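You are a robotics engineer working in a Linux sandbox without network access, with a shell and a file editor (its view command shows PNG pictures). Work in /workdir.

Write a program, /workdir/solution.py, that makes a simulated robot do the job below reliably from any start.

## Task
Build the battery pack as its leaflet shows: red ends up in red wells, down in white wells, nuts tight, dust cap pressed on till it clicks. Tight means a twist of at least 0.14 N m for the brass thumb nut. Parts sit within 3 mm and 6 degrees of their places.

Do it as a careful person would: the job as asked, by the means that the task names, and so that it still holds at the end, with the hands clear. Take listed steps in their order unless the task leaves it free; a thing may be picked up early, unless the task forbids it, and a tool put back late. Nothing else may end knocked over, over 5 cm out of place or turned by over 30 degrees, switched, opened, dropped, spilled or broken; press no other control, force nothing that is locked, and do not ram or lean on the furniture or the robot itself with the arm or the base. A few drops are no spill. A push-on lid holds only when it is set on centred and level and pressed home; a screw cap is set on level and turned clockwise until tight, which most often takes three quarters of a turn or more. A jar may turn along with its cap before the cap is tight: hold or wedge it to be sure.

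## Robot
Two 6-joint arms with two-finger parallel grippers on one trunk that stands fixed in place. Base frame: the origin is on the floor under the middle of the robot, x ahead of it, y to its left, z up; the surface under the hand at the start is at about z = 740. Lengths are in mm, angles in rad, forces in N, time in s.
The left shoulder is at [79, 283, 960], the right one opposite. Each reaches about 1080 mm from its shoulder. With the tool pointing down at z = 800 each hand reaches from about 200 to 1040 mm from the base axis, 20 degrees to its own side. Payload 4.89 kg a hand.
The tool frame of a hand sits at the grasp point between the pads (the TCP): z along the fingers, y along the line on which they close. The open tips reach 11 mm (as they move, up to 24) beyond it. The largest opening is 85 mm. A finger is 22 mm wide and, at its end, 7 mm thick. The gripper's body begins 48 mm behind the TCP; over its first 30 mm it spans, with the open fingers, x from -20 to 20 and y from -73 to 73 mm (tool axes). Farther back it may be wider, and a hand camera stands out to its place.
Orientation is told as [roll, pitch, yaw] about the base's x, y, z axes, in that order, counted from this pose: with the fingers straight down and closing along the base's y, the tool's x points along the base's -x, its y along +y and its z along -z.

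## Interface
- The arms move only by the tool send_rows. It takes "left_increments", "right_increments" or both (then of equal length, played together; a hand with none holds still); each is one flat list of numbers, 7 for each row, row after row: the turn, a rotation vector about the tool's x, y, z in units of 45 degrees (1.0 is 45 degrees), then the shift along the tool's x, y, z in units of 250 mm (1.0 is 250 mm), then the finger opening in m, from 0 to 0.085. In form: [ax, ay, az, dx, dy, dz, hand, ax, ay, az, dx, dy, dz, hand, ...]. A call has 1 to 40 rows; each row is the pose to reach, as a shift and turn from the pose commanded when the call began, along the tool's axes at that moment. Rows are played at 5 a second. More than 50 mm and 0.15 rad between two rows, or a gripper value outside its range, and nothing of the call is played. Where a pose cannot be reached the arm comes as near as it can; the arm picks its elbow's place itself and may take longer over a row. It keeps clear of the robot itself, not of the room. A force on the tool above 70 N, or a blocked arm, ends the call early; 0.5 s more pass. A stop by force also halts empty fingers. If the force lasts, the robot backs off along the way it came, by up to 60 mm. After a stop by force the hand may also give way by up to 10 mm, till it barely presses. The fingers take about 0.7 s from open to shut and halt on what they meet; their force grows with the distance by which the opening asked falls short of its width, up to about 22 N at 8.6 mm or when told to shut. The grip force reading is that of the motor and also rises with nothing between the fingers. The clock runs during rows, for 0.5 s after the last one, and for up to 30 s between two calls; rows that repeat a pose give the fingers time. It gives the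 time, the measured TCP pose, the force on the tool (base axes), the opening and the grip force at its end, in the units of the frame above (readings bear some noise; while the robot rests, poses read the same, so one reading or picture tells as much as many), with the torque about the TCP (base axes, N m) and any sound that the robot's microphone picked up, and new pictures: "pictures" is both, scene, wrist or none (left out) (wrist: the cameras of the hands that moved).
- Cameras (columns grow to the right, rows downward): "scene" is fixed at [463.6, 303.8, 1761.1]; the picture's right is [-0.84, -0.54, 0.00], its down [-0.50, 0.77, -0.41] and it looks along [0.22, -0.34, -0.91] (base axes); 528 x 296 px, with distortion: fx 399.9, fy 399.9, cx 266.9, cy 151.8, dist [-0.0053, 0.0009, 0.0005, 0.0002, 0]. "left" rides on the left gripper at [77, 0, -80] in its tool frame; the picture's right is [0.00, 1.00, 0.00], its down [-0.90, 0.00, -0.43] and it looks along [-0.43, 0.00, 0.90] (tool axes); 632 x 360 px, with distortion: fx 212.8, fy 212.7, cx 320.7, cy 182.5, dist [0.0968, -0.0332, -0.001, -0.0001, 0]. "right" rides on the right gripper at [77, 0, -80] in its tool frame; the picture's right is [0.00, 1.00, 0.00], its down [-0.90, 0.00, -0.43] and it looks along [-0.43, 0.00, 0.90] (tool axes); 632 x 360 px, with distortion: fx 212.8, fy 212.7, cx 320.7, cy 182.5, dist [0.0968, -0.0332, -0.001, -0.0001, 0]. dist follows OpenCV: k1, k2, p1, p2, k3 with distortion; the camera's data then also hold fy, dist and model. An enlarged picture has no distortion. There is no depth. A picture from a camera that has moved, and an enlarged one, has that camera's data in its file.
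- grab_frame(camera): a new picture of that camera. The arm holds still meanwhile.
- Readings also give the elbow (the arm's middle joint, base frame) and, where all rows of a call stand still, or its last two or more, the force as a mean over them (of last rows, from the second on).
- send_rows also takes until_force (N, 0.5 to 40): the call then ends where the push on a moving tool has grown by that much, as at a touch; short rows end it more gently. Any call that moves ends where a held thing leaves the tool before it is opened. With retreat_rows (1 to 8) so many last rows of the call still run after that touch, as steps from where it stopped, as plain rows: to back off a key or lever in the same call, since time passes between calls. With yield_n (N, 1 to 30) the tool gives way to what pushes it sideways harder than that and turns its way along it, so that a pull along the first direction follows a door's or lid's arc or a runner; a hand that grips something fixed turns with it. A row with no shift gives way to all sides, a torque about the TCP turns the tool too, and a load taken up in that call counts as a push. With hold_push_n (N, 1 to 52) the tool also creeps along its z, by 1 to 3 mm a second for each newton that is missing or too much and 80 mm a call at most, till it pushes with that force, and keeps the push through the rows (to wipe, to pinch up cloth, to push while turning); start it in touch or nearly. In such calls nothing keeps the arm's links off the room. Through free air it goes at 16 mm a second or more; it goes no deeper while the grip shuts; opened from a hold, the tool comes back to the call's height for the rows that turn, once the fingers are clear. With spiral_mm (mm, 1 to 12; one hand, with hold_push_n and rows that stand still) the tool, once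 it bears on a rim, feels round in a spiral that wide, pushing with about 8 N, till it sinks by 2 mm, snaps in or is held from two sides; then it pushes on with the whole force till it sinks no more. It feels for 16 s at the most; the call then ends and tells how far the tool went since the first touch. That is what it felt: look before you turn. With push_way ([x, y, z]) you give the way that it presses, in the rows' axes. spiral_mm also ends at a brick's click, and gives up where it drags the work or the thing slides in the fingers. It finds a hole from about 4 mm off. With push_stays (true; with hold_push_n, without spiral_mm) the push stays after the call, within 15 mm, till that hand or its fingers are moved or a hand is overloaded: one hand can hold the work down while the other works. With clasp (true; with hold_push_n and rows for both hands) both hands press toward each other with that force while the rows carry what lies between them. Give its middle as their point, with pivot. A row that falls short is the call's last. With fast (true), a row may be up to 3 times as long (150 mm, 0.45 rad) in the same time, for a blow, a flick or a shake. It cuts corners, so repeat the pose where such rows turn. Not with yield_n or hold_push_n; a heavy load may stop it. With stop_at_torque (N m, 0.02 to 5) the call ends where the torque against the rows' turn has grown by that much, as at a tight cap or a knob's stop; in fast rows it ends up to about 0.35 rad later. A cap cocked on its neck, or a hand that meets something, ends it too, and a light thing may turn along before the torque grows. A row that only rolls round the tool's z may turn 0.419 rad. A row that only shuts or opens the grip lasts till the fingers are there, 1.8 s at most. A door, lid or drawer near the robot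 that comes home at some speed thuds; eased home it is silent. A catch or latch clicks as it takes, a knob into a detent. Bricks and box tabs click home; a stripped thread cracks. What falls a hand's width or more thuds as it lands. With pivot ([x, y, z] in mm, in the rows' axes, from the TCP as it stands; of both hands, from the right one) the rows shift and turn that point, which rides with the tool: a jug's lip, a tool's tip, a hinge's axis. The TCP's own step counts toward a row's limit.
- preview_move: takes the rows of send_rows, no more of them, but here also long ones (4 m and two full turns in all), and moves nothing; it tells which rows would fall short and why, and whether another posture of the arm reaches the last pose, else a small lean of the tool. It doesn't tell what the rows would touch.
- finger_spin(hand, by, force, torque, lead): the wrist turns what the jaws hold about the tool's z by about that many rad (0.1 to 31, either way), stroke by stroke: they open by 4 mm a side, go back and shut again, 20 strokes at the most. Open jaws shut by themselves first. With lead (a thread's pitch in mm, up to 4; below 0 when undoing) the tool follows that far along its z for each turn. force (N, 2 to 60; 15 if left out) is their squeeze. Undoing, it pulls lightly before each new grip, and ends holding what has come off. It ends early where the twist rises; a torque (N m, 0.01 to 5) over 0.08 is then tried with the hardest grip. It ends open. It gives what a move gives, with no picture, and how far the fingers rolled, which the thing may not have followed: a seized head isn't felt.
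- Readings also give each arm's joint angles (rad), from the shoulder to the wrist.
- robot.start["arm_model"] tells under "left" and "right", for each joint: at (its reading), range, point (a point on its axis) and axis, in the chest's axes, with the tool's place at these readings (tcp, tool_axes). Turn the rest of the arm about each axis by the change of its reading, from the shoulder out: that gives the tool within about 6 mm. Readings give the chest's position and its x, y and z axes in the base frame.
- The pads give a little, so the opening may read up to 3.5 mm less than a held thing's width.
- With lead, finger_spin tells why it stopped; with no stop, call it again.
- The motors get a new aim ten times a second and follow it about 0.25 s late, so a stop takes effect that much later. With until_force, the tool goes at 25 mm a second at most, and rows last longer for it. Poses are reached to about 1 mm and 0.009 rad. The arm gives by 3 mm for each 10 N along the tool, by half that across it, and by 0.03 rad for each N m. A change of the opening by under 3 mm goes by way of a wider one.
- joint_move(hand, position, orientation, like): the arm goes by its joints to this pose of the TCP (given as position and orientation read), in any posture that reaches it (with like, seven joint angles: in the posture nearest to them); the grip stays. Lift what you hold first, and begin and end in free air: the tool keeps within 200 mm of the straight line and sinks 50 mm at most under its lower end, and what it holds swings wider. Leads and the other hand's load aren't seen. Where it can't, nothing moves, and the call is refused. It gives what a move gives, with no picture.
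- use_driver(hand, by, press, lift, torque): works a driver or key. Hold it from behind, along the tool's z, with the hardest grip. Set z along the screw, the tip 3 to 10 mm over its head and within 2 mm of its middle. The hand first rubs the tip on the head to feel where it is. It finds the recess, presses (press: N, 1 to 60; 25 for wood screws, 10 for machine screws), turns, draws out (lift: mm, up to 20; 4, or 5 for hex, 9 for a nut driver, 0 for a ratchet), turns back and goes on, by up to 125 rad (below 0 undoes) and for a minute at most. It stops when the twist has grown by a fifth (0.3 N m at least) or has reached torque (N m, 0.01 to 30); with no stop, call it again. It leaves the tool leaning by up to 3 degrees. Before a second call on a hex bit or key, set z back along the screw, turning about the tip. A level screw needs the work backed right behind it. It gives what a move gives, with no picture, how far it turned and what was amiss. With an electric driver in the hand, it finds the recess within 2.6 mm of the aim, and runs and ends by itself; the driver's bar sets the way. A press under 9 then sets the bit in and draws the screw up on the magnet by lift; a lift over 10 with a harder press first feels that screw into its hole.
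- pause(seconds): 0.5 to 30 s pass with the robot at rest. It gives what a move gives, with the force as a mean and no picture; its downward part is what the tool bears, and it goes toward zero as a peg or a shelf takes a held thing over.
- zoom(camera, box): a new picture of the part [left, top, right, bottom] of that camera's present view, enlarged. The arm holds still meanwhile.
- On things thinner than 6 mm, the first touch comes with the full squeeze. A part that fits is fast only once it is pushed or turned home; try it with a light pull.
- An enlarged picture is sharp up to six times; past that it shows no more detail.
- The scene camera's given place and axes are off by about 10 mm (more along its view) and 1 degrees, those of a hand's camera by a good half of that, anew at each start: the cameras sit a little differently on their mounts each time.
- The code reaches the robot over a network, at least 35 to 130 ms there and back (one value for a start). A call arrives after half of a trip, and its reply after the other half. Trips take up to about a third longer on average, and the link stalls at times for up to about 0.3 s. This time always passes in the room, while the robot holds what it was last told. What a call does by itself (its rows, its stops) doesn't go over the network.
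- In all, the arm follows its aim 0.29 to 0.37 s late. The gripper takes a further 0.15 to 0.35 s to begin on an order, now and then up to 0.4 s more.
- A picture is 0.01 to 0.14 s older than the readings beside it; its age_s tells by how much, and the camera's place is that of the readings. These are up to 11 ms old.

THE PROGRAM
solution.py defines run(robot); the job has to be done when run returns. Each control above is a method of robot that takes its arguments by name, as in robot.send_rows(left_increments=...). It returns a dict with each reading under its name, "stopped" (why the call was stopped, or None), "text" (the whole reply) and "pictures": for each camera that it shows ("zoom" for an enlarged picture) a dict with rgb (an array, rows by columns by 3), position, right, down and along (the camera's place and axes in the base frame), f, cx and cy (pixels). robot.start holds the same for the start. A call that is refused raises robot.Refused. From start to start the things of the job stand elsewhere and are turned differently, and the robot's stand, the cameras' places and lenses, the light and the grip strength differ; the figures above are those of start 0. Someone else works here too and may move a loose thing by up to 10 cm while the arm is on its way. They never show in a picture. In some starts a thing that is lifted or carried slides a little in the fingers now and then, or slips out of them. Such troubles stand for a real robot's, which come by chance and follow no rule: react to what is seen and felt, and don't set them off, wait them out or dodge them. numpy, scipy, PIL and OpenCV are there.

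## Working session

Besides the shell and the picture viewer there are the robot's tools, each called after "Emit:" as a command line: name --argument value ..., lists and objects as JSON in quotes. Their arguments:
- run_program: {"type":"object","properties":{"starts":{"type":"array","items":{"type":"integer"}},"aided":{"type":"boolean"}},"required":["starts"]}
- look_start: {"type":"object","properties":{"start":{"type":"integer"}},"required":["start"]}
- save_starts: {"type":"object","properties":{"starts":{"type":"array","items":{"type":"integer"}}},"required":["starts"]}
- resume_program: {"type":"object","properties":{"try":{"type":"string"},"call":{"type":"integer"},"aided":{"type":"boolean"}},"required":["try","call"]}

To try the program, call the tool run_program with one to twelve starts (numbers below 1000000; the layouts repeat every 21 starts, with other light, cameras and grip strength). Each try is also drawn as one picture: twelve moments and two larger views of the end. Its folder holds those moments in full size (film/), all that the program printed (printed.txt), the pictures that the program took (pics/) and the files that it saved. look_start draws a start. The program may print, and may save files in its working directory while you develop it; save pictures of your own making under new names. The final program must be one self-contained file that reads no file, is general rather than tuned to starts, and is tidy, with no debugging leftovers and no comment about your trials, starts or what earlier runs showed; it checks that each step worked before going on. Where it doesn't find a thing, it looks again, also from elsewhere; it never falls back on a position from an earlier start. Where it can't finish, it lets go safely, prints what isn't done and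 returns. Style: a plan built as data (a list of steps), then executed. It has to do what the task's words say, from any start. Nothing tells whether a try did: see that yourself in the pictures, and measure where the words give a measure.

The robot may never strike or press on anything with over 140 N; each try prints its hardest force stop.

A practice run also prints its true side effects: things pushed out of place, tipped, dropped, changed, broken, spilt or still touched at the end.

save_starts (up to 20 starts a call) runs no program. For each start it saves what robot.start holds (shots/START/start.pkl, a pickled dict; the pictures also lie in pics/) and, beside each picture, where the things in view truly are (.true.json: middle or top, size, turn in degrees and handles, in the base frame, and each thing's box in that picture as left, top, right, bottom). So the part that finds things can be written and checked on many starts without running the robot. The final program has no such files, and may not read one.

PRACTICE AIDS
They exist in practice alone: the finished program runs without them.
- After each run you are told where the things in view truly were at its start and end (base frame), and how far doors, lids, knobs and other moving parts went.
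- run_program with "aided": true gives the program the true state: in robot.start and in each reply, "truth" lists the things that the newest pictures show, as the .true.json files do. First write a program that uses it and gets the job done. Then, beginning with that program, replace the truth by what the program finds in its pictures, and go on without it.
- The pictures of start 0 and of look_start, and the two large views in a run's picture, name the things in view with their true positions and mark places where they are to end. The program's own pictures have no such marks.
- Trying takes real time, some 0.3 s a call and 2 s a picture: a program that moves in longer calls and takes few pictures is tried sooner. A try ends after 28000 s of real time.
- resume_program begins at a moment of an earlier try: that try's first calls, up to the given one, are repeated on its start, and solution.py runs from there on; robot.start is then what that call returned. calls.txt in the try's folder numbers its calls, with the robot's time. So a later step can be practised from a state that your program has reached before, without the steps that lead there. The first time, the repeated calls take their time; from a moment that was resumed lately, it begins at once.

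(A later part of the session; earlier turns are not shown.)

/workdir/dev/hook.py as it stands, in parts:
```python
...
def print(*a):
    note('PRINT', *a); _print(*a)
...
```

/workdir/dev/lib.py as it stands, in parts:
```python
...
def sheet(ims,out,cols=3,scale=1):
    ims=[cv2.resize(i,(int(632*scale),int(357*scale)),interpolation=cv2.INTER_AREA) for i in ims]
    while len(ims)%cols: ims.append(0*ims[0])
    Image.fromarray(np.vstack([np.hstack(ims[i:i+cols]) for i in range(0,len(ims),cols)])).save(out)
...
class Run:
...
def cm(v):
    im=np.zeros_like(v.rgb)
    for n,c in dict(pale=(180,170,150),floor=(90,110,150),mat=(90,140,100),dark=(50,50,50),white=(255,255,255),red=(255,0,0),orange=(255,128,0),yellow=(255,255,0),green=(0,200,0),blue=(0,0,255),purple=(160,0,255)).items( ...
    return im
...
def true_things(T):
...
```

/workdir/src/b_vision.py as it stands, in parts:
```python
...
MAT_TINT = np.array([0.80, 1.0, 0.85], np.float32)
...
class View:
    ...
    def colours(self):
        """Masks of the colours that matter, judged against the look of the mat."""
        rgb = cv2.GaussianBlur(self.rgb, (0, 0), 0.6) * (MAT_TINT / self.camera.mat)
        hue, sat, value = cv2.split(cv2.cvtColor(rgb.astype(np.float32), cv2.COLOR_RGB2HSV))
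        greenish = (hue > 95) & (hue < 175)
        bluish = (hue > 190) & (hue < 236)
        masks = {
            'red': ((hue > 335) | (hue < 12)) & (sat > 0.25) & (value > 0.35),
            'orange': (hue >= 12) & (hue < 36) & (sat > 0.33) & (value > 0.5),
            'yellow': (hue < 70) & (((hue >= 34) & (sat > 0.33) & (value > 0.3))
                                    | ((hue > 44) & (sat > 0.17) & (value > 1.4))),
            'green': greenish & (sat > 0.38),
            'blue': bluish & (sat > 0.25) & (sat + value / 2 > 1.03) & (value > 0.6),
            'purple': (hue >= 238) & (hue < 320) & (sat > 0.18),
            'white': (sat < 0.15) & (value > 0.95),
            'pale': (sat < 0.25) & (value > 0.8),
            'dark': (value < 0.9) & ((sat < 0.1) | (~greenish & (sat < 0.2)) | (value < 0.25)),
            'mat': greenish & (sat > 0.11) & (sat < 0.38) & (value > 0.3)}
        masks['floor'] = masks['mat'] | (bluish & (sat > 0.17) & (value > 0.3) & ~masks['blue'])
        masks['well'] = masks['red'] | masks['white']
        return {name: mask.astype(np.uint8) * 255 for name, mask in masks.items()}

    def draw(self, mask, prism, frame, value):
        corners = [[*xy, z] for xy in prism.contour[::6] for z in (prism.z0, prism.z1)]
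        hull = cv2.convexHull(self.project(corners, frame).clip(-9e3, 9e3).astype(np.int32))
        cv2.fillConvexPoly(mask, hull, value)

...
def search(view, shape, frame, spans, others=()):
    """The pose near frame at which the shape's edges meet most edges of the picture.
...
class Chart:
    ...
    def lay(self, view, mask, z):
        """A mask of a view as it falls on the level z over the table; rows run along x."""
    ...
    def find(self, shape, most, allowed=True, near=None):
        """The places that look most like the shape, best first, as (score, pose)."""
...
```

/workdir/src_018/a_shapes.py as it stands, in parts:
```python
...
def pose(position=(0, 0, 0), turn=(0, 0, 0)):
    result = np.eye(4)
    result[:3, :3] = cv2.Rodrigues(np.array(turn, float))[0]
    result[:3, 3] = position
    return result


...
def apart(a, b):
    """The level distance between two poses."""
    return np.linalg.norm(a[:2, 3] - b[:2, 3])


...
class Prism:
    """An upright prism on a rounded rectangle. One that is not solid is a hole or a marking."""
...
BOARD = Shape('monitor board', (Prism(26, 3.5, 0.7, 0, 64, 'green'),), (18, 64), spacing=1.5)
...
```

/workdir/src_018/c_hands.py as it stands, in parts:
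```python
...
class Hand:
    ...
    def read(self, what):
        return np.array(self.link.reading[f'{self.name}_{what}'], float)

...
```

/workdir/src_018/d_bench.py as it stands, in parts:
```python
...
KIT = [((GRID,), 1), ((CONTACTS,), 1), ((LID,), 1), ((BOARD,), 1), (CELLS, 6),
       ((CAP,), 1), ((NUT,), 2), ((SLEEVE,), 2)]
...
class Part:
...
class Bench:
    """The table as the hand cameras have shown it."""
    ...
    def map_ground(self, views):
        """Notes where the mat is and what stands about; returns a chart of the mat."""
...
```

```bash
cd /workdir; cat src/f_plan.py; cat dev/hook.py; cat dev/brief.sh; cat dev/k8.py; ls runs
```

```text
# ---------------------------------------------------------------- the plan

ATTEMPTS = 7


@dataclass
class Step:
    text: str
    skill: object
    shape: Shape
    seat: np.ndarray            # the part's final pose in the case's frame
    mouth: float = STUD_TOP     # height of its foot where it begins to engage
    home: float = 0.0           # a touch below this height means that it is in
    depth: float = 0.0          # it is not lowered beyond this height
    turns: tuple = (0, np.pi)   # turns about its upright axis that leave the seat the same
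    crosswise: bool = True      # the fingers have room only when they close across the case
    press_points: tuple = ()    # along the case, where to press on it if it sticks
    slack: float = 3.0          # how far above its seat it counts as set on
    twist: float = 0.0
    failures: int = 0


def red_wells(bench):
    """For each well, whether it is red rather than white."""
    view = bench.overlook()[1]
    rings = [spot(11.4, DECK, '', x, y).outline(DECK, 1.0)[0] for x, y in WELLS]
    shares = [view.share('red', ring, bench.case) for ring in rings]
    note('wells', np.round(shares, 2))
    return [share > 0.3 for share in shares]


def make_plan(reds):
    """The steps of the leaflet, in its order."""
    plan = [Step(f'cell {number}', insert, CELL_RED_UP if red else CELL_RED_DOWN,
                 shift(x, y, WELL_FLOOR), DECK, DECK - 4, DECK - 6.5, press_points=(0,))
            for number, ((x, y), red) in enumerate(zip(WELLS, reds), 1)]
    plan.append(Step('monitor board', insert, BOARD, shift(z=SLOT_FLOOR), DECK, DECK - 1.3, DECK - 4,
                     press_points=(14, -14, 13, -13)))
    plan += [Step(f'sleeve {number}', insert, SLEEVE, shift(x, 0, DECK), home=45, depth=DECK + 8)
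             for number, x in enumerate(STUDS, 1)]
    plan += [Step('cell grid', insert, GRID, shift(z=52), home=55, depth=48),
             Step('contact board', insert, CONTACTS, shift(z=75), home=79, depth=70, press_points=(0,)),
             Step('lid', insert, LID, shift(z=83), home=87, depth=78, press_points=(22, -22))]
    nuts = {number: shift(x, 0, 91) for number, x in enumerate(STUDS, 1)}
    plan += [Step(f'thumb nut {number}', screw_on, NUT, seat, home=100, depth=94,
                  turns=tuple(np.arange(8) * np.pi / 4), crosswise=False, slack=7)
             for number, seat in nuts.items()]
    plan += [Step(f'{verb} nut {number}', tighten, NUT, nuts[number], twist=twist)
             for verb, number, twist in [('snug', 2, SNUG), ('tighten', 1, TIGHTENING),
                                         ('tighten', 2, TIGHTENING), ('retighten', 1, TIGHTENING)]]
    plan.append(Step('dust cap', press_on, CAP, shift(z=91), 100, 98.5, 88, crosswise=False, slack=9))
    return plan


def empty_hands(bench):
    """Stands whatever is held on the mat."""
    for hand in bench.hands:
        if tilt(hand.aim @ DOWN) > 1.3:
            hand.move(hand.aim @ shift(z=-50))
    for hand in bench.hands:
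        if hand.held:
            hand.feel(bench.lifted(hand, hand.aim), 10, 4)
            set_aside(bench, hand)


def carry_out(bench, step):
    """Does a step, starting afresh after any trouble; tells whether it is done."""
    while step.failures < ATTEMPTS:
        try:
            if step.failures:
                empty_hands(bench)
                if not bench.astray and not any(part.awry for part in bench.loose):
                    bench.overlook()
            step.skill(bench, step)
            return True
        except Trouble as trouble:
            print(f'{step.text}: {trouble}')
            step.failures += 1
            if isinstance(trouble, Dropped):
                bench.astray = Part(trouble.shape, trouble.frame)
    return False


def prepare(bench):
    """Surveys the table and makes the plan; it is empty if the case is not found."""
    for _ in range(3):
        try:
            bench.survey()
            return make_plan(red_wells(bench))
        except Trouble as trouble:
            print(f'survey: {trouble}')
    return []


def stand_clear(bench):
    """Leaves nothing in the fingers and takes the hands away."""
    for hand in bench.hands * 2:
        try:
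            empty_hands(bench)
            bench.park(hand)
        except Trouble as trouble:
            print(f'standing clear: {trouble}')


def run(robot):
    bench = Bench(robot)
    plan = prepare(bench)
    undone = list(itertools.dropwhile(lambda step: carry_out(bench, step), plan))
    stand_clear(bench)
    if plan and not undone:
        print('The battery pack is built.')
    else:
        print('Not done:', ', '.join(step.text for step in undone) or 'all steps')


# ---- development hook
import pickle, time as _time, traceback
np.set_printoptions(precision=2, suppress=True, linewidth=200)
_S = dict(n=0, link=None, log=[], t0=_time.time(), bench=None)
_F = open('log.txt', 'w')
def note(text, *rest):
    t = _S['link'].reading['time_s'] if _S['link'] else 0
    if rest and isinstance(rest[0], Fit):
        fit, before = rest[:2]
        d = inverse(before) @ fit.pose
        line = f'{text} sup {fit.support:.2f}/{fit.count} at {fit.pose[:3, 3]} d {d[:3, 3]} {np.degrees(turn_of(d))}'
        shape = rest[2] if len(rest) > 2 else CASE
        view = rest[3] if len(rest) > 3 else _S['view']
        _S['n'] += 1
        im = view.rgb.copy()
        pts = [view.project(m[1], fit.pose) for m in fit.matches if m[0] is view]
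        pts = pts[0] if pts else expected_edges(view, shape, fit.pose, (), False)[1]
        for u, v in pts:
            cv2.circle(im, (int(round(u * 16)), int(round(v * 16))), 12, (255, 0, 255) if shape.name != 'cell' else (0, 255, 255), -1, cv2.LINE_AA, 4)
        cv2.putText(im, f"{_S['n']} {text} {fit.support:.2f}", (5, 18), 0, 0.6, (0, 0, 0), 2)
        cv2.imwrite(f"o{_S['n']:03d}.jpg", im[..., ::-1])
        line = f"#{_S['n']} v{view.index} " + line
    else:
        line = ' '.join(str(x) for x in (text, *rest))
    _F.write(f"{t:6.1f} c{_S.get('calls', 0)} {line}\n"); _F.flush()
_do = Link.do
def _do2(self, control, **a):
    _S['link'] = self
    r = _do(self, control, **a)
    _S['calls'] = _S.get('calls', 0) + 1
    if r.get('stopped') and 'until_force' not in a: note('STOP', r['stopped'])
    for k in r:
        if 'sound' in k or 'hear' in k: note('SOUND', k, r[k])
    return r
Link.do = _do2
_view = Hand.view
def _view2(self, box):
    picture = self.link.do('zoom', camera=self.name, box=[int(v) for v in box])['pictures']['zoom']
    v = View(picture, self.camera, self.tool, round(self.gap))
    v.index = len(_S['log'])
    pic = {k: x for k, x in picture.items() if k != 'rgb'}
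    _S['log'].append(dict(pic=pic, call=_S['calls'], side=self.name, tool=self.tool, gap=self.gap, error=self.camera.error, mat=self.camera.mat,
                          held=_name(self.held), grip=self.grip, truth=self.link.reading.get('truth'),
                          known=[(_name(s), f) for s, f in _S['bench'].things()] if _S['bench'] and _S['bench'].case is not None else []))
    _S['view'] = v
    return v
Hand.view = _view2
_cal = calibrate
def calibrate(views, guesses):
    case = _cal(views, guesses); c = views[0].camera
    note('calib', c.error[:3, 3], turn_of(c.error) * 1000, case[:2, 3], round(np.degrees(heading(case)), 2))
    return case
_take = take
def take(bench, g):
    note(f'grasp {g.hand.name} {g.part.shape.name} at {g.part.pose[:2, 3]} cost {g.cost:.1f} yaw {yaw_of(g.tool):.2f} lean {g.lean} w {g.hold.width} tilt {tilt(g.tool @ DOWN):.2f} rise {g.rise:.1f}')
    return _take(bench, g)
_survey = Bench.survey
def _survey2(self):
    _S['bench'] = self
    _survey(self)
    note('survey', [(p.shape.name[:7], *p.pose[:2, 3].astype(int).tolist()) for p in self.loose])
Bench.survey = _survey2
def _name(shape): return shape and [k for k, x in globals().items() if x is shape][0]
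_carry_out = carry_out
def carry_out(bench, step):
    note('==', step.text)
    if step.text == globals().get('STOP_AT'): return False
    ok = _carry_out(bench, step)
    T = bench.hands[0].link.reading.get('truth')
    if T and (step.shape in (NUT, LID, BOARD, CAP)):
        note('truth', [(t['name'][-4:], *map(int, t['centre']), int(t['yaw']), t['tilt']) for t in T if t['name'][-3:] in ('nut', 'ase', 'lid', 'cap') and t['centre'][2] > 760 or 'monitor' in t['name'] and step.shape is BOARD])
    return ok
_print = print
def print(*a):
    note('PRINT', *a); _print(*a)
_run = run
def run(robot):
    try:
        _run(robot)
    except Exception:
        note(traceback.format_exc()); _print(traceback.format_exc()[-700:])
    finally:
        note('real', round(_time.time() - _S['t0']), 'cpu', round(_time.process_time()))
        pickle.dump(_S['log'], open('views.pkl', 'wb'))
# brief.sh RUN [awk-range]
grep -E "==|INJECT|DROP|found|  truth|grasp|aside|PRINT|RECOVERED|seek" runs/$1/log.txt | sed -E 's/^ *([0-9]+)\.[0-9] c[0-9]+ +/\1 /; s/ +/ /g; s/(sup [0-9.]+)\/.*/\1/; s/ at \[[^]]*\]//; s/\.[0-9]+ ([-0-9]+)\.[0-9]+\]/ \1]/; s/(grasp [a-z]+) [a-z ]+ cost/\1 cost/; s/([0-9]\.[0-9][0-9])[0-9]+/\1/g; s/ seek \[[^]]*\]//; s/ stopped in.*//' | cut -c1-110
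"""refit the seeks whose lead is near a true part of the kind (only those followed by 'found')"""
from lib import *
import re
cv2.setNumThreads(1)
np.set_printoptions(precision=0,suppress=True,linewidth=200)
def job(run,only):
    R=Run(run);name=None;seen=[]
    for l in open(R.dir+'/log.txt'):
        m=re.search(r'(?:INJECT|DROP) (.*?) \[',l)
        if m: name=m[1]
        if ' seek ' in l and name and re.search(only,name):
            j=int(re.search(r' v(\d+) ',l)[1]);lead=np.array(re.findall(r'\[(.*?)\]',l)[0].split(),float)
            shape=[s for s in NAMES.values() if s.name==name][0]
            ts=[x[2] for x in true_things([t for e in R.L[j-3:j+1] for t in e['truth']]) if x[0].name==name and np.linalg.norm(x[2]['centre']-lead)<40]
            if not ts or ts[0]['centre'] in seen: continue
            t=ts[0];seen.append(t['centre'])
            known=[(globals()[n],f) for n,f in R.L[j]['known']]
            ev=Evidence([R[n] for n in range(j-3,j+1)],shape,known);f=ev.fit(lead)
            g=ev.sharpen(f.pose@shape.flip,[])
            print(run[-1],name,t['tilt'],'->',round(np.degrees(tilt(f.pose))),round(np.linalg.norm(shape.middle(f.pose)[:3,3]-t['centre']),1),f'sup {f.support:.2f}/{f.count} m {ev.merit(f):.2f} flip {ev.merit(g):.2f}',flush=True)
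if __name__=='__main__':
    from multiprocessing import Pool
    Pool(2).starmap(job,[(r,sys.argv[1]) for r in sys.argv[2:]],1)
001_start0
003_start0
004_start0
005_start0
006_start0
006_start1
006_start2
006_start3
006_start4
006_start5
006_start6
006_start7
006_start8
006_start9
007_start0
008_start0
008_start4
008_start9
009_start0
009_start1
009_start2
009_start3
010_start0
011_start0
011_start1
011_start2
011_start3
011_start4
011_start5
011_start6
011_start7
011_start8
011_start9
012_start4
013_start0
013_start1
013_start2
013_start4
013_start5
013_start8
013_start9
014_start0
014_start3
014_start6
014_start7
014_start8
014_start9
015_start0
015_start3
015_start6
015_start7
015_start8
015_start9
016_start0
016_start3
016_start6
016_start7
016_start8
016_start9
017_start1
017_start2
017_start4
017_start5
017_start7
018_start0
018_start1
018_start3
018_start6
018_start7
018_start8
018_start9
```

```bash
cd /workdir; ls runs/018_start8 | grep -v '^o[0-9]' ; grep -n -E "== monitor" -A40 runs/018_start8/log.txt | cut -c1-200 | head -60; grep -h wells runs/018_*/log.txt
```

```text
calls.txt
film
film.png
log.txt
pics
printed.txt
solution.py
views.pkl
89: 535.0 c283 == monitor board
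90- 535.0 c283 grasp left monitor board at [902. 392.] cost 4.9 yaw 1.60 lean 0 w 7 tilt 0.00 rise 0.0
91- 541.3 c286 #43 v60 part 0.05 sup 0.62/161 at [900.85 391.34 745.  ] d [-0.63  1.17  5.  ] [ 0.   -0.    1.98]
92- 591.9 c310 #44 v68 seek [902. 395. 809.] fill -0.01 tilt 0.03 sup 0.77/772 at [901.87 393.09 745.68] d [ -0.13  -1.91 -63.32] [-0.08 -2.12 93.57]
93- 693.2 c356 #45 v82 seek [902. 392. 772.] fill 0.01 tilt 0.01 sup 0.74/774 at [900.84 391.23 745.02] d [ -1.16  -0.77 -26.98] [ -0.64  -0.61 -86.78]
94- 693.2 c356   truth [(901, 392, 777, -87, 0)]
95- 693.2 c356   found [900.84 391.68 777.02] 1.0 True
96- 693.2 c356 grasp left monitor board at [900.84 391.23] cost 23.1 yaw 0.06 lean 0 w 52 tilt 0.01 rise 0.0
97- 718.0 c362 #46 v84 near 0.61 [-0.09 -0.04] sup 0.63/197 at [900.73 391.06 745.02] d [ 0.17 -0.13 -0.  ] [-0.01  0.   -0.68]
98- 724.0 c365 gap 51.9 [-0.26  0.   70.29] [-0.26 -0.32 70.49]
99- 742.8 c370 aside [576.  -2.] 0.8137911493972751 0.0
100- 803.4 c399 #47 v92 seek [570. -20. 785.] fill -0.05 tilt 0.00 sup 0.79/807 at [577.94  -0.81 741.39] d [  7.94  19.19 -43.61] [  -0.15   -0.12 -119.39]
101- 904.9 c446 #48 v106 seek [578.   0. 772.] fill 0.03 tilt 3.14 sup 0.80/800 at [577.29  -1.01 804.63] d [-0.71 -1.01 32.63] [155.05  90.93  -0.  ]
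102- 904.9 c446   truth [(577, -1, 772, -119, 0)]
103- 904.9 c446   found [577.36  -1.13 772.63] 180.0 True
104- 904.9 c446 grasp right monitor board at [577.29  -1.01] cost 92.6 yaw 2.63 lean 1.0 w 52 tilt 1.00 rise 0.0
105- 940.2 c454 #49 v108 near 0.84 [-0.08  0.27] sup 0.87/125 at [578.62  -1.31 804.63] d [0.39 1.31 0.  ] [-0.01  0.02 -5.68]
106- 946.6 c457 gap 52.1 [-23.2   -0.     7.32] [-23.11   0.44   7.63]
107- 972.1 c463 aside [624.9 -40.8] 3.098000444684544 1.0398075351029705
108-1026.7 c490 #50 v116 seek [606.9 -25.8 801. ] fill 0.13 tilt 1.57 sup 0.69/767 at [570.61  -9.23 743.57] d [-36.28  16.56 -57.43] [78.83 49.13 44.34]
109-1026.7 c490   truth [(597, -26, 743, 61, 90)]
110-1026.7 c490   found [598.42 -25.07 743.67] 90.0 True
111-1026.7 c490 grasp right monitor board at [570.61  -9.23] cost 65.3 yaw 2.62 lean -1.0 w 52 tilt 0.57 rise 5.2
112-1052.6 c496 #51 v118 near 0.50 [-0.05  0.23] sup 0.64/198 at [570.63  -9.82 743.57] d [-0.5  -0.03  0.31] [-0.02  0.31  0.  ]
113-1058.3 c499 STOP stopped in row 1 (right hand): the held thing left the tool; the commanded pose is now the measured one
114-1058.3 c499 gap 0.1 [-27.32   0.    45.48] [-25.04  -0.45  50.46]
115-1061.8 c501 PRINT monitor board: the fingers did not close on the monitor board
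116-1061.8 c501 grasp right monitor board at [570.68 -10.05] cost 95.3 yaw 2.63 lean -1.0 w 52 tilt 0.57 rise 5.2
117-1070.1 c508 #52 v120 near 0.20 [0.15 0.08] sup 0.21/197 at [569.75 -10.43 743.57] d [-0.78 -0.05 -0.64] [-0.14  2.19  0.01]
118-1123.4 c532 #53 v128 seek [609.68 -43.05 753.  ] fill 0.33 tilt 1.56 sup 0.76/756 at [558.16 -27.83 743.44] d [-51.53  15.22  -9.56] [81.48 44.3  45.93]
119-1123.4 c532   truth [(585, -45, 743, 58, 90)]
120-1123.4 c532   found [585.26 -44.83 743.75] 89.0 True
121-1123.4 c532 grasp right monitor board at [558.16 -27.83] cost 74.6 yaw -0.56 lean 0.8 w 52 tilt 0.76 rise 5.2
122-1149.2 c538 #54 v130 near 0.64 [-0.05 -0.2 ] sup 0.66/176 at [558.51 -28.45 743.44] d [-0.34 -0.    0.63] [0.   0.16 0.  ]
123-1154.8 c541 gap 52.0 [26.8  0.  53.1] [26.65  0.32 53.23]
124-1177.9 c547 aside [576.  -2.] 1.4365366056923676 0.0
125-1233.6 c574 #55 v138 seek [567.  -2. 769.] fill 0.17 tilt 0.00 sup 0.64/782 at [577.1   -2.85 739.83] d [ 10.1   -0.85 -29.17] [ -0.3    0.15 178.56]
126-1233.6 c574   truth [(576, -3, 772, 179, 0)]
127-1233.6 c574   found [577.1   -2.85 772.  ] 0.0 False
128-1233.6 c574 grasp left monitor board at [577.1   -2.85] cost 0.5 yaw -0.03 lean 0 w 7 tilt 0.00 rise 0.0
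129-1265.9 c579 #56 v139 part 0.74 sup 0.88/161 at [576.03  -2.76 740.  ] d [ 1.07 -0.06 -0.  ] [-0.   -0.    0.49]
 137.9 c62 wells [0. 1. 1. 1. 0. 0.]
 138.4 c65 wells [1. 0. 0. 0. 1. 1.]
 131.5 c62 wells [0. 1. 1. 1. 0. 0.]
 135.7 c63 wells [1. 0. 0. 0. 1. 1.]
 129.6 c63 wells [0. 1. 1. 1. 0. 0.]
 136.3 c63 wells [1. 0. 0. 0. 1. 1.]
 131.4 c65 wells [0. 1. 1. 1. 0. 0.]
```

```bash
cd /workdir/dev; cat lib.py; cat > m1.py <<'E'
from lib import *
R=Run('018_start8')
ims=[]
for j in (60,65,66,67,68,103,104,105,106):
    v=R[j]; ims.append(v.rgb)
    print(j,R.L[j]['side'],v.camera.mat)
sheet(ims,'m1',3)
E
python3 m1.py
```

```text
import glob,pickle,json,time,sys
for f in sorted(glob.glob('/workdir/src/[a-z]_*.py')): exec(compile(open(f).read(),f,'exec'))
from PIL import Image
def overlay(view,shape,frame,others=(),feet=False,im=None,col=(255,0,255)):
    im=view.rgb.copy() if im is None else im
    for u,v in expected_edges(view,shape,frame,others,feet)[1]:
        cv2.circle(im,(int(round(u*16)),int(round(v*16))),12,col,-1,cv2.LINE_AA,4)
    return im
def sheet(ims,out,cols=3,scale=1):
    ims=[cv2.resize(i,(int(632*scale),int(357*scale)),interpolation=cv2.INTER_AREA) for i in ims]
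    while len(ims)%cols: ims.append(0*ims[0])
    Image.fromarray(np.vstack([np.hstack(ims[i:i+cols]) for i in range(0,len(ims),cols)])).save(out)
def truth(s):
    T={}
    for c in ['scene','left','right']:
        for t in json.load(open(f'/workdir/shots/{s}/pics/000_{c}.true.json'))['things']: T[(t['name'],tuple(t['centre']))]=t
    return list(T.values())
def note(*a): pass
class Run:
    def __init__(s,name):
        s.dir=glob.glob(f'/workdir/runs/{name}')[0]
        s.L=pickle.load(open(s.dir+'/views.pkl','rb'))
        s.cams={n:Camera(dict(f=212.8,cx=320.7,cy=182.5,rgb=np.zeros((360,632,3)))) for n in('left','right')}
        s.files=sorted(glob.glob(s.dir+'/pics/*_zoom.png'),key=lambda f:int(f.split('/')[-1].split('_')[0]))
        for e in s.L:
            c=s.cams[e['side']];c.error=e['error'];c.mat=e['mat'];c.learn_place(inverse(e['tool'])@camera_pose(e['pic']))
        s.c={}
    def __getitem__(s,i):
        if i not in s.c:
            e=s.L[i];pic=dict(e['pic'],rgb=np.array(Image.open(s.files[i]).convert('RGB')))
            v=View(pic,s.cams[e['side']],e['tool'],round(e['gap']));v.e=e;s.c[i]=v
        return s.c[i]
def cm(v):
    im=np.zeros_like(v.rgb)
    for n,c in dict(pale=(180,170,150),floor=(90,110,150),mat=(90,140,100),dark=(50,50,50),white=(255,255,255),red=(255,0,0),orange=(255,128,0),yellow=(255,255,0),green=(0,200,0),blue=(0,0,255),purple=(160,0,255)).items(): im[v.colours[n]>0]=c
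    return im
def rz_map(pairs,rs,zs,near=False):
    """edge strength of circles (r,z) about the z axis of frames"""
    a=np.linspace(0,2*np.pi,90,endpoint=False);out=0
    for v,f in pairs:
        g=np.sqrt((cv2.Sobel(v.smooth,cv2.CV_32F,1,0)**2+cv2.Sobel(v.smooth,cv2.CV_32F,0,1)**2).sum(2))
        eye=(inverse(f)@v.frame)[:3,3];aa=np.arctan2(eye[1],eye[0])+(a-np.pi)/2.2 if near else a
        P=np.stack(np.broadcast_arrays(rs[None,:,None]*np.cos(aa),rs[None,:,None]*np.sin(aa),zs[:,None,None]),-1)
        px=v.project(P.reshape(-1,len(a),3),f).astype(np.float32)
        out=out+np.sqrt(cv2.remap(g,px,None,cv2.INTER_LINEAR)).mean(1).reshape(len(zs),len(rs))
    return out/len(pairs)
def peaks(M,rs,zs,n=6):
    from scipy import ndimage
    I=np.argwhere(M==ndimage.maximum_filter(M,5));I=sorted(I,key=lambda i:-M[tuple(i)])[:n]
    return [(round(float(rs[j]),2),round(float(zs[i]),2),round(float(M[i,j]),2)) for i,j in I]

NAMES={'case':CASE,'purple':CELL_RED_UP,'monitor':BOARD,'sleeve':SLEEVE,'grid':GRID,'contact':CONTACTS,'lid':LID,'nut':NUT,'cap':CAP}
def true_things(T):
    out=[]
    for t in T:
        sh=[s for k,s in NAMES.items() if k in t['name']][0]
        if sh is CELL_RED_UP and t['tilt']>170: sh=CELL_RED_DOWN
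        h=107 if sh is CASE else 70 if sh in CELLS else sh.height
        out.append((sh,pose((*t['centre'][:2],t['centre'][2]-h/2),(0,0,np.radians(t['yaw']))),t))
    return out
60 left [143. 160. 140.]
65 left [143. 160. 140.]
66 left [143. 160. 140.]
67 left [143. 160. 140.]
68 left [143. 160. 140.]
103 left [143. 160. 140.]
104 left [143. 160. 140.]
105 left [143. 160. 140.]
106 left [143. 160. 140.]Traceback (most recent call last):
    format = EXTENSION[ext]
             ~~~~~~~~~^^^^^
KeyError: ''

The above exception was the direct cause of the following exception:

Traceback (most recent call last):
  File "/workdir/dev/m1.py", line 7, in <module>
    sheet(ims,'m1',3)
    ~~~~~^^^^^^^^^^^^
  File "/workdir/dev/lib.py", line 12, in sheet
    Image.fromarray(np.vstack([np.hstack(ims[i:i+cols]) for i in range(0,len(ims),cols)])).save(out)
    ~~~~~~~~~~~~~~~~~~~~~~~~~~~~~~~~~~~~~~~~~~~~~~~~~~~~~~~~~~~~~~~~~~~~~~~~~~~~~~~~~~~~~~~~~~~^^^^^
ValueError: unknown file extension: 
```

```bash
cd /workdir/dev; cat > m1.py <<'E'
from lib import *
R=Run('018_start8')
ims=[]
for j in (60,65,66,67,103,104):
    v=R[j]; ims+= [v.rgb,cm(v)]
sheet(ims,'../v/m1.png',4,0.7)
E
python3 m1.py
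```

```text
(no output)
```

View /workdir/v/m1.png

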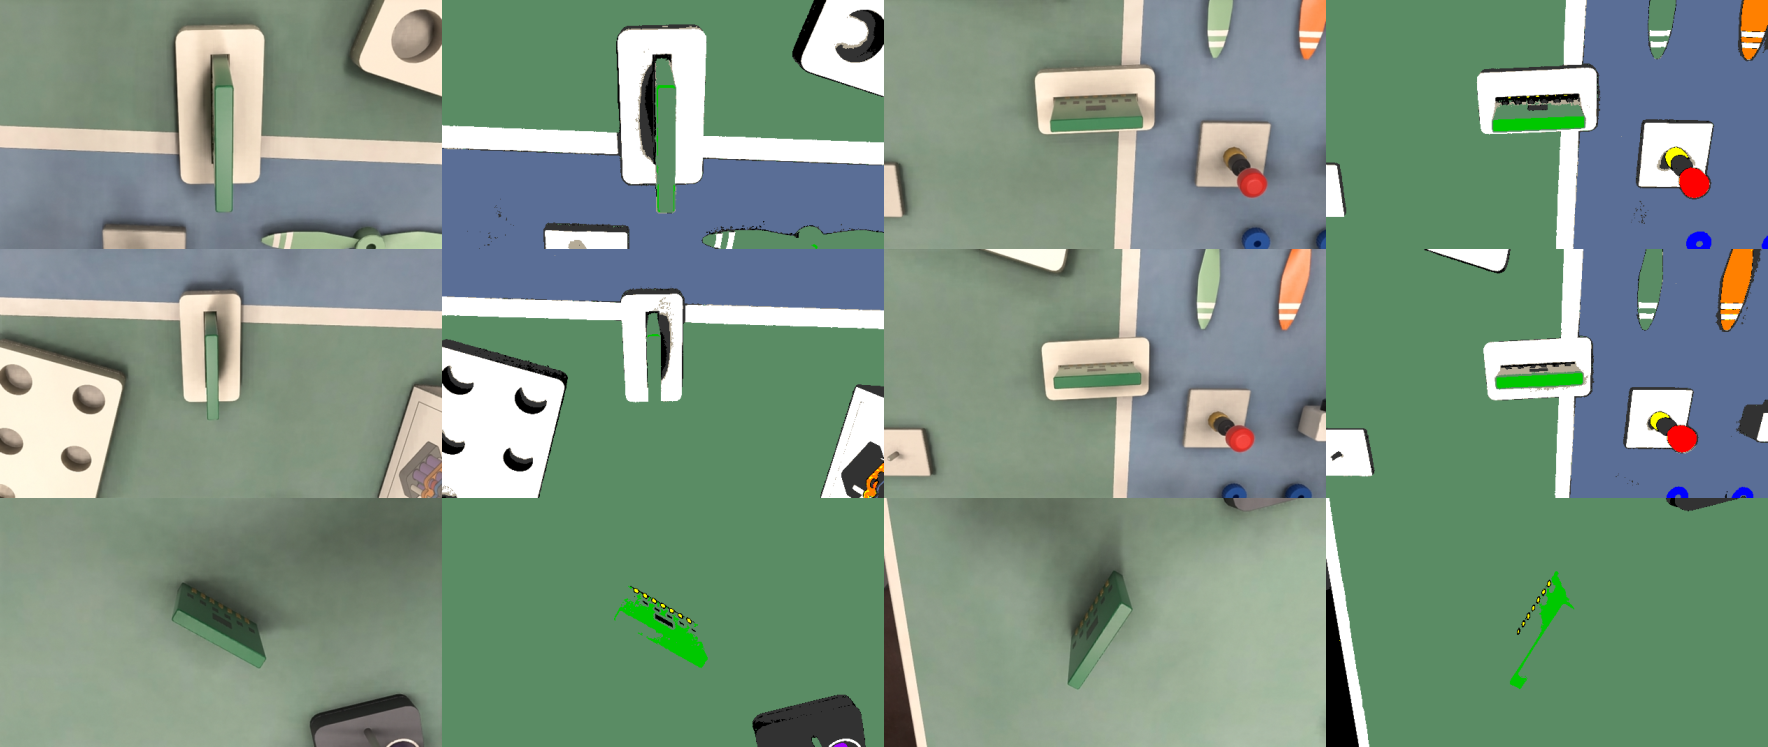

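```bash
cd /workdir/dev; cat > m2.py <<'E'
from lib import *
import re
import matplotlib; matplotlib.use('Agg')
E
python3 m2.py 2>&1 | tail -1
cat > m2.py <<'E'
from lib import *
import re
np.set_printoptions(precision=2,suppress=True,linewidth=200)
def hsv(v):
    rgb = cv2.GaussianBlur(v.rgb, (0, 0), 0.6) * (MAT_TINT / v.camera.mat)
    return cv2.cvtColor(rgb.astype(np.float32), cv2.COLOR_RGB2HSV)
for run in sorted(glob.glob('/workdir/runs/018_*')+glob.glob('/workdir/runs/013_start[245]')):
    R=Run(run.split('/')[-1]);L=open(run+'/log.txt').read().split('== monitor board')[1].split('==')[0]
    m=re.search(r' v(\d+) part (\S+) sup (\S+)/',L);j=int(m[1])
    T=[x for x in true_things(R.L[j]['truth']) if x[0] is BOARD][0]
    out=[]
    for k in [j]+list(range(10)):
        v=R[k];mask=np.zeros(v.rgb.shape[:2],np.uint8)
        v.draw(mask,Prism(24,2.3,0.1,25,63.5),T[1],1)
        mask&=v.open_pixels
        if mask.sum()<30: continue
        H=hsv(v);p=H[mask>0];q=H[(v.colours['mat']>0)&(mask==0)&(v.open_pixels>0)]
        out.append(f"v{k} b {np.percentile(p[:,0],[25,75]).astype(int)} {np.percentile(p[:,1],[25,75])} g{(v.colours['green'][mask>0]>0).mean():.2f} mat {np.percentile(q[:,0],[2,98]).astype(int)} {np.percentile(q[:,1],[50,98,99.8])}")
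    print(run[-10:],m[2],m[3]);print('   '+'\n   '.join(out[:3]))
E
python3 m2.py
```

```text
ModuleNotFoundError: No module named 'matplotlib'
013_start2 0.03 0.82
   v55 b [131 133] [0.27 0.31] g0.02 mat [119 137] [0.2  0.23 0.34]
   v1 b [127 136] [0.37 0.5 ] g0.71 mat [112 140] [0.2  0.22 0.29]
   v2 b [113 138] [0.26 0.49] g0.40 mat [105 140] [0.2  0.23 0.26]
013_start4 0.11 0.95
   v71 b [131 133] [0.29 0.33] g0.03 mat [124 137] [0.2  0.23 0.34]
   v0 b [129 138] [0.38 0.52] g0.75 mat [114 139] [0.2  0.22 0.29]
   v1 b [110 138] [0.25 0.49] g0.37 mat [113 139] [0.2  0.22 0.25]
013_start5 0.77 0.86
   v55 b [138 139] [0.52 0.54] g0.90 mat [123 137] [0.2  0.22 0.27]
   v1 b [129 138] [0.38 0.52] g0.75 mat [109 140] [0.2  0.22 0.3 ]
   v2 b [115 138] [0.29 0.5 ] g0.41 mat [105 138] [0.2  0.22 0.28]
018_start0 0.04 0.88
   v55 b [132 133] [0.27 0.31] g0.03 mat [124 137] [0.2  0.23 0.33]
   v1 b [127 137] [0.36 0.51] g0.71 mat [112 140] [0.2  0.22 0.28]
   v2 b [115 137] [0.28 0.5 ] g0.40 mat [106 140] [0.2  0.22 0.27]
018_start1 0.80 0.99
   v55 b [137 138] [0.47 0.49] g0.85 mat [122 136] [0.19 0.22 0.25]
   v1 b [128 139] [0.37 0.53] g0.72 mat [111 140] [0.19 0.22 0.28]
   v2 b [116 138] [0.27 0.5 ] g0.40 mat [105 139] [0.19 0.23 0.27]
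018_start3 0.26 0.88
   v55 b [135 136] [0.36 0.38] g0.24 mat [123 136] [0.2  0.23 0.37]
   v0 b [129 139] [0.37 0.51] g0.74 mat [112 140] [0.2  0.22 0.29]
   v1 b [107 138] [0.24 0.49] g0.40 mat [110 140] [0.2  0.22 0.25]
018_start6 0.67 0.89
   v55 b [137 139] [0.47 0.5 ] g0.84 mat [126 139] [0.2  0.22 0.24]
   v1 b [132 139] [0.42 0.55] g0.83 mat [112 141] [0.2  0.22 0.29]
   v2 b [122 139] [0.29 0.49] g0.44 mat [107 141] [0.19 0.22 0.27]
018_start7 0.70 0.90
   v55 b [137 139] [0.46 0.48] g0.83 mat [126 139] [0.2  0.22 0.24]
   v0 b [125 133] [0.32 0.43] g0.44 mat [112 141] [0.2  0.22 0.28]
   v1 b [125 139] [0.33 0.5 ] g0.60 mat [110 141] [0.2  0.22 0.27]
018_start8 0.05 0.62
   v60 b [131 133] [0.27 0.31] g0.06 mat [109 136] [0.21 0.25 0.33]
   v1 b [131 139] [0.39 0.52] g0.76 mat [115 139] [0.2  0.23 0.25]
   v2 b [125 138] [0.34 0.5 ] g0.63 mat [105 140] [0.2  0.22 0.29]
018_start9 0.02 0.78
   v55 b [128 131] [0.22 0.26] g0.02 mat [121 137] [0.2  0.22 0.29]
   v0 b [128 137] [0.38 0.5 ] g0.75 mat [111 139] [0.2  0.22 0.31]
   v1 b [108 137] [0.26 0.48] g0.39 mat [106 139] [0.2  0.22 0.25]
```

```bash
cd /workdir/dev; cat > m3.py <<'E'
"""offline survey: margins"""
from lib import *
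cv2.setNumThreads(1)
def job(run):
    R=Run(run);views=[R[i] for i in range(10)]
    b=Bench.__new__(Bench);b.fitted=[];b.loose=[]
    n=[i for i,e in enumerate(R.L) if e['known']][0]
    b.case=R.L[n]['known'][0][1]
    chart=b.map_ground(views)
    T=true_things(list({(t['name'],*t['centre']):t for e in R.L[:10] for t in (e['truth'] or [])}.values())) if R.L[0]['truth'] else []
    out=run[-10:]+': '
    for shapes,count in KIT:
        vacant,found=b.vacant(chart,6),[]
        matches=[(score,Part(shape,frame)) for shape in shapes for score,frame in chart.find(shape,8,vacant)]
        for score,part in sorted(matches,key=lambda m:-m[0]):
            if all(apart(part.pose,o.pose)>15 for s,o in found): found.append((score,part))
        b.loose+=[p for s,p in found[:count] if s>0.1]
        ok=[min([apart(p.pose,t[1]) for t in T if t[0].name==p.shape.name],default=99)<8 for s,p in found]
        out+=f"{shapes[0].name.split()[-1][:5]} {found[count-1][0]:.2f}/{found[count][0]:.2f}{'' if all(ok[:count]) else ' WRONG'+str([(round(float(s),2),*p.pose[:2,3].astype(int).tolist(),bool(o)) for (s,p),o in zip(found[:count+2],ok)])} "
    return out
if __name__=='__main__':
    from multiprocessing import Pool
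    for o in Pool(2).map(job,sys.argv[1:]): print(o)
E
time OMP_NUM_THREADS=1 python3 m3.py 018_start{0,1,3,6,7,8,9} 017_start{2,4,5}
sed -i "s/'green': greenish & (sat > 0.38)/'green': greenish \& (sat > 0.29)/" ../src/b_vision.py
time OMP_NUM_THREADS=1 python3 m3.py 018_start{0,1,3,6,7,8,9} 017_start{2,4,5} | grep -o -E "^[^:]*|board [0-9./]*( WRONG[^]]*\])?" | paste - - -
```

```text
018_start0: grid 0.75/0.21 board 0.82/0.10 lid 0.82/0.48 board 0.36/0.19 cell 0.21/0.13 cap 0.78/0.07 nut 0.82/0.06 sleev 0.45/0.32 
018_start1: grid 0.76/0.22 board 0.76/0.10 lid 0.78/0.48 board 0.40/0.18 cell 0.27/0.19 cap 0.76/0.07 nut 0.79/0.05 sleev 0.50/0.25 
018_start3: grid 0.73/0.22 board 0.78/0.10 lid 0.77/0.48 board 0.34/0.20 cell 0.18/0.07 cap 0.84/0.22 nut 0.67/0.04 sleev 0.63/0.24 
018_start6: grid 0.73/0.22 board 0.76/0.11 lid 0.79/0.48 board 0.28/0.12 cell 0.27/0.07 cap 0.79/0.12 nut 0.78/0.11 sleev 0.54/0.27 
018_start7: grid 0.76/0.22 board 0.77/0.10 lid 0.83/0.48 board 0.36/0.15 cell 0.29/0.08 cap 0.76/0.05 nut 0.80/0.08 sleev 0.55/0.24 
018_start8: grid 0.65/0.20 board 0.72/0.10 lid 0.66/0.48 board 0.27/0.12 cell 0.34/0.20 WRONG[(0.51, 1034, 418, False), (0.46, 924, 54, True), (0.43, 818, 164, True), (0.42, 816, 112, True), (0.39, 814, 352, True), (0.34, 750, 316, True), (0.2, 1140, 378, False), (0.17, 890, 442, False)] cap 0.77/0.22 nut 0.77/0.04 sleev 0.44/0.43 
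018_start9: grid 0.52/0.20 board 0.76/0.10 lid 0.80/0.48 board 0.31/0.14 cell 0.17/0.06 cap 0.81/0.11 nut 0.81/0.04 sleev 0.44/0.32 
017_start2: grid 0.72/0.20 board 0.82/0.10 lid 0.79/0.48 board 0.35/0.16 cell 0.22/0.08 cap 0.79/0.13 nut 0.50/0.05 sleev 0.45/0.29 
017_start4: grid 0.70/0.21 board 0.78/0.10 lid 0.76/0.32 board 0.34/0.17 cell 0.14/0.10 cap 0.82/0.04 nut 0.45/0.12 sleev 0.40/0.33 
017_start5: grid 0.54/0.20 board 0.70/0.09 lid 0.61/0.48 board 0.21/0.16 cell 0.14/0.10 cap 0.83/0.05 nut 0.49/0.07 WRONG[(0.83, 872, -342, True), (0.49, 812, -40, False), (0.07, 1098, -384, False), (0.05, 1084, -400, False)] sleev 0.46/0.37 
018_start0	board 0.82/0.10	board 0.29/0.14
018_start1	board 0.76/0.10	board 0.37/0.16
018_start3	board 0.78/0.10	board 0.43/0.22
018_start6	board 0.76/0.11	board 0.35/0.14
018_start7	board 0.77/0.10	board 0.38/0.13
018_start8	board 0.72/0.10	board 0.33/0.21
018_start9	board 0.76/0.10	board 0.46/0.20
017_start2	board 0.82/0.10	board 0.36/0.15
017_start4	board 0.78/0.10	board 0.41/0.18
017_start5	board 0.70/0.09	board 0.22/0.17
real	0m41.944s
user	0m33.368s
sys	0m29.896s

real	0m23.202s
user	0m32.784s
sys	0m4.996s
```

```bash
cd /workdir; grep -E "survey" runs/018_start8/log.txt | cut -c1-500; bash dev/brief.sh 018_start8 | grep -v -A0 "monitor" | head -24;  cd dev; cat > m4.py <<'E'
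from lib import *
run=sys.argv[1]
R=Run(run);views=[R[i] for i in range(10)]
b=Bench.__new__(Bench);b.fitted=[];b.loose=[]
n=[i for i,e in enumerate(R.L) if e['known']][0]
b.case=R.L[n]['known'][0][1]
chart=b.map_ground(views)
print(b.mat)
ims=[]
for z in (0,50):
    tot=0;cnt=0
    for v in views:
        w=chart.lay(v,v.open_pixels,z);cnt=cnt+w
        tot=tot+np.dstack([chart.lay(v,np.ascontiguousarray(v.rgb[...,k]),z)*w for k in range(3)])
    im=(255*tot/np.maximum(cnt,1e-3)[...,None]).astype(np.uint8)
    im[~b.open_mat]//=2
    ims.append(cv2.resize(im[::-1,::-1],None,fx=1.6,fy=1.6))
Image.fromarray(np.hstack(ims)).save('../v/m4.png');print(chart.corner,chart.places[-1,-1])
E
python3 m4.py 018_start8
```

```text
 113.4 c60 survey [('cell gr', 790, -92), ('contact', 960, -46), ('lid', 926, -298), ('monitor', 902, 392), ('cell', 1034, 418), ('cell', 924, 54), ('cell', 818, 164), ('cell', 816, 112), ('cell', 814, 352), ('cell', 750, 316), ('dust ca', 884, -84), ('thumb n', 830, 0), ('thumb n', 878, 58), ('sleeve', 904, 134), ('sleeve', 908, 360)]
136 == cell 1
136 grasp left cost 0.9 yaw -1.05 lean 0 w 21 tilt 0.00 rise 0.0
182 == cell 2
182 grasp left cost 0.0 yaw -0.00 lean 0 w 21 tilt 0.00 rise 0.0
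225 == cell 3
225 grasp left cost 1.1 yaw 0.79 lean 0 w 21 tilt 0.00 rise 0.0
266 == cell 4
266 grasp left cost 8.1 yaw -0.26 lean 0 w 21 tilt 0.00 rise 0.0
351 == cell 5
351 grasp left cost 23.0 yaw -0.26 lean 0.15 w 21 tilt 0.15 rise 0.0
392 aside [601. -2.] 0.18 0.0
395 grasp left cost 0.1 yaw -0.52 lean 0 w 21 tilt 0.00 rise 0.0
439 == cell 6
439 grasp left cost 28.4 yaw 0.52 lean 0.3 w 21 tilt 0.30 rise 0.0
445 grasp left cost 28.4 yaw 0.52 lean 0.3 w 21 tilt 0.30 rise 0.0
478 aside [601. -2.] 0.07 0.0
483 grasp left cost 0.1 yaw -0.52 lean 0 w 21 tilt 0.00 rise 0.0
--
535 grasp left cost 4.9 yaw 1.60 lean 0 w 7 tilt 0.00 rise 0.0
591 #44 v68 fill -0.01 tilt 0.03 sup 0.77
693 #45 v82 fill 0.01 tilt 0.01 sup 0.74
693 truth [(901, 392, 777, -87, 0)]
693 found [900.84 391 777] 1.0 True
693 grasp left cost 23.1 yaw 0.06 lean 0 w 52 tilt 0.01 rise 0.0
(array([ 456., -272.]), array([1156.,  408.]))
[ 416. -312.] [1194.  446.]
```

View /workdir/v/m4.png

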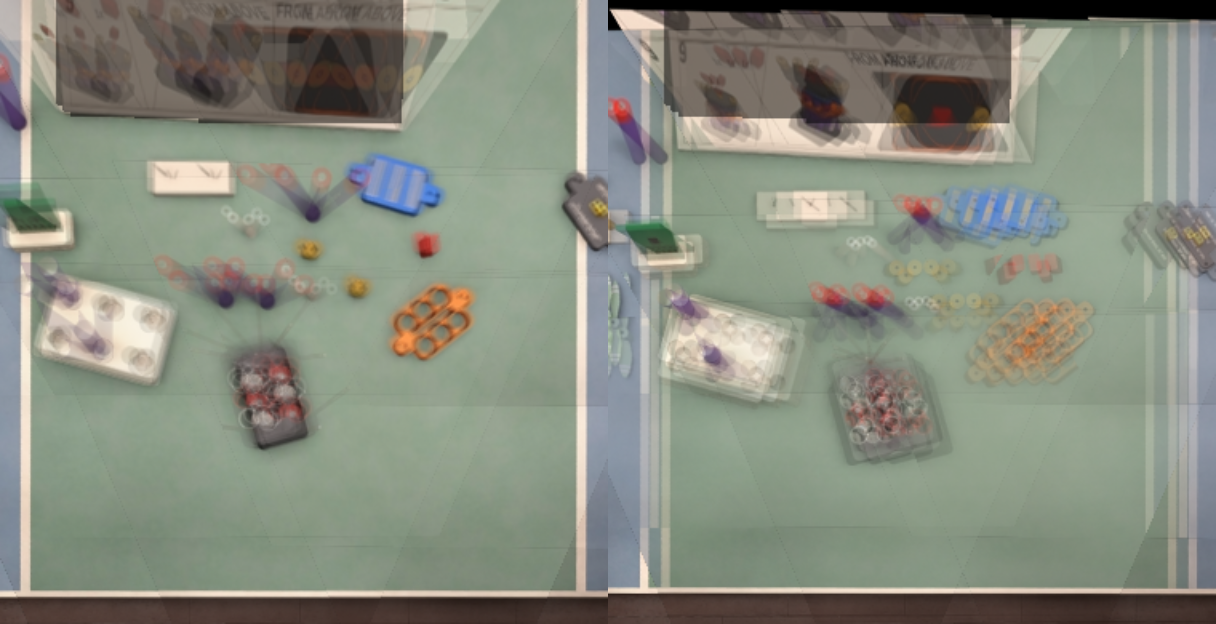

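```bash
cd /workdir; cat dev/ed.py; grep -n "open_mat\|vacant\|chart_mat\|\.find(" src/*.py | cut -c1-170
```

```text
def sub(path, old, new, count=1):
    path='/workdir/'+path
    s=open(path).read()
    assert old in s, (path, old[:60])
    open(path,'w').write(s.replace(old,new,count))
def between(path, a, b, new):
    path='/workdir/'+path
    s=open(path).read()
    i=s.index(a); j=s.index(b,i) if b else len(s)
    open(path,'w').write(s[:i]+new+s[j:])
src/d_bench.py:56:        self.open_mat = None                # where no leaflet stands, on a chart of the mat
src/d_bench.py:143:    def chart_mat(self, views):
src/d_bench.py:152:        chart = self.chart_mat(views)
src/d_bench.py:153:        self.open_mat = ~chart.taken_from(wide, leaflets)
src/d_bench.py:159:    def vacant(self, chart, margin):
src/d_bench.py:161:        return self.open_mat & np.all([shape.beside(frame, chart.places) > margin
src/d_bench.py:169:        guess = chart.find(CASE, 1, self.open_mat)[0][1]
src/d_bench.py:172:            guesses = [Chart([view], guess[:2, 3], 110).find(CASE, 1)[0][1] for view in views]
src/d_bench.py:180:            vacant, found = self.vacant(chart, 6), []
src/d_bench.py:182:                       for shape in shapes for score, frame in chart.find(shape, 8, vacant)]
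src/d_bench.py:200:        chart = self.chart_mat(far.views)
src/d_bench.py:201:        standing = [shape.middle(frame)[:3, 3] for _, frame in chart.find(shape, 4, self.vacant(chart, 16))]
src/d_bench.py:253:                matches = Chart([view], self.case[:2, 3], span + 70).find(stack, 2)
src/d_bench.py:278:        score, match = chart.find(part.shape, 1, near=(part.pose, 20))[0]
```

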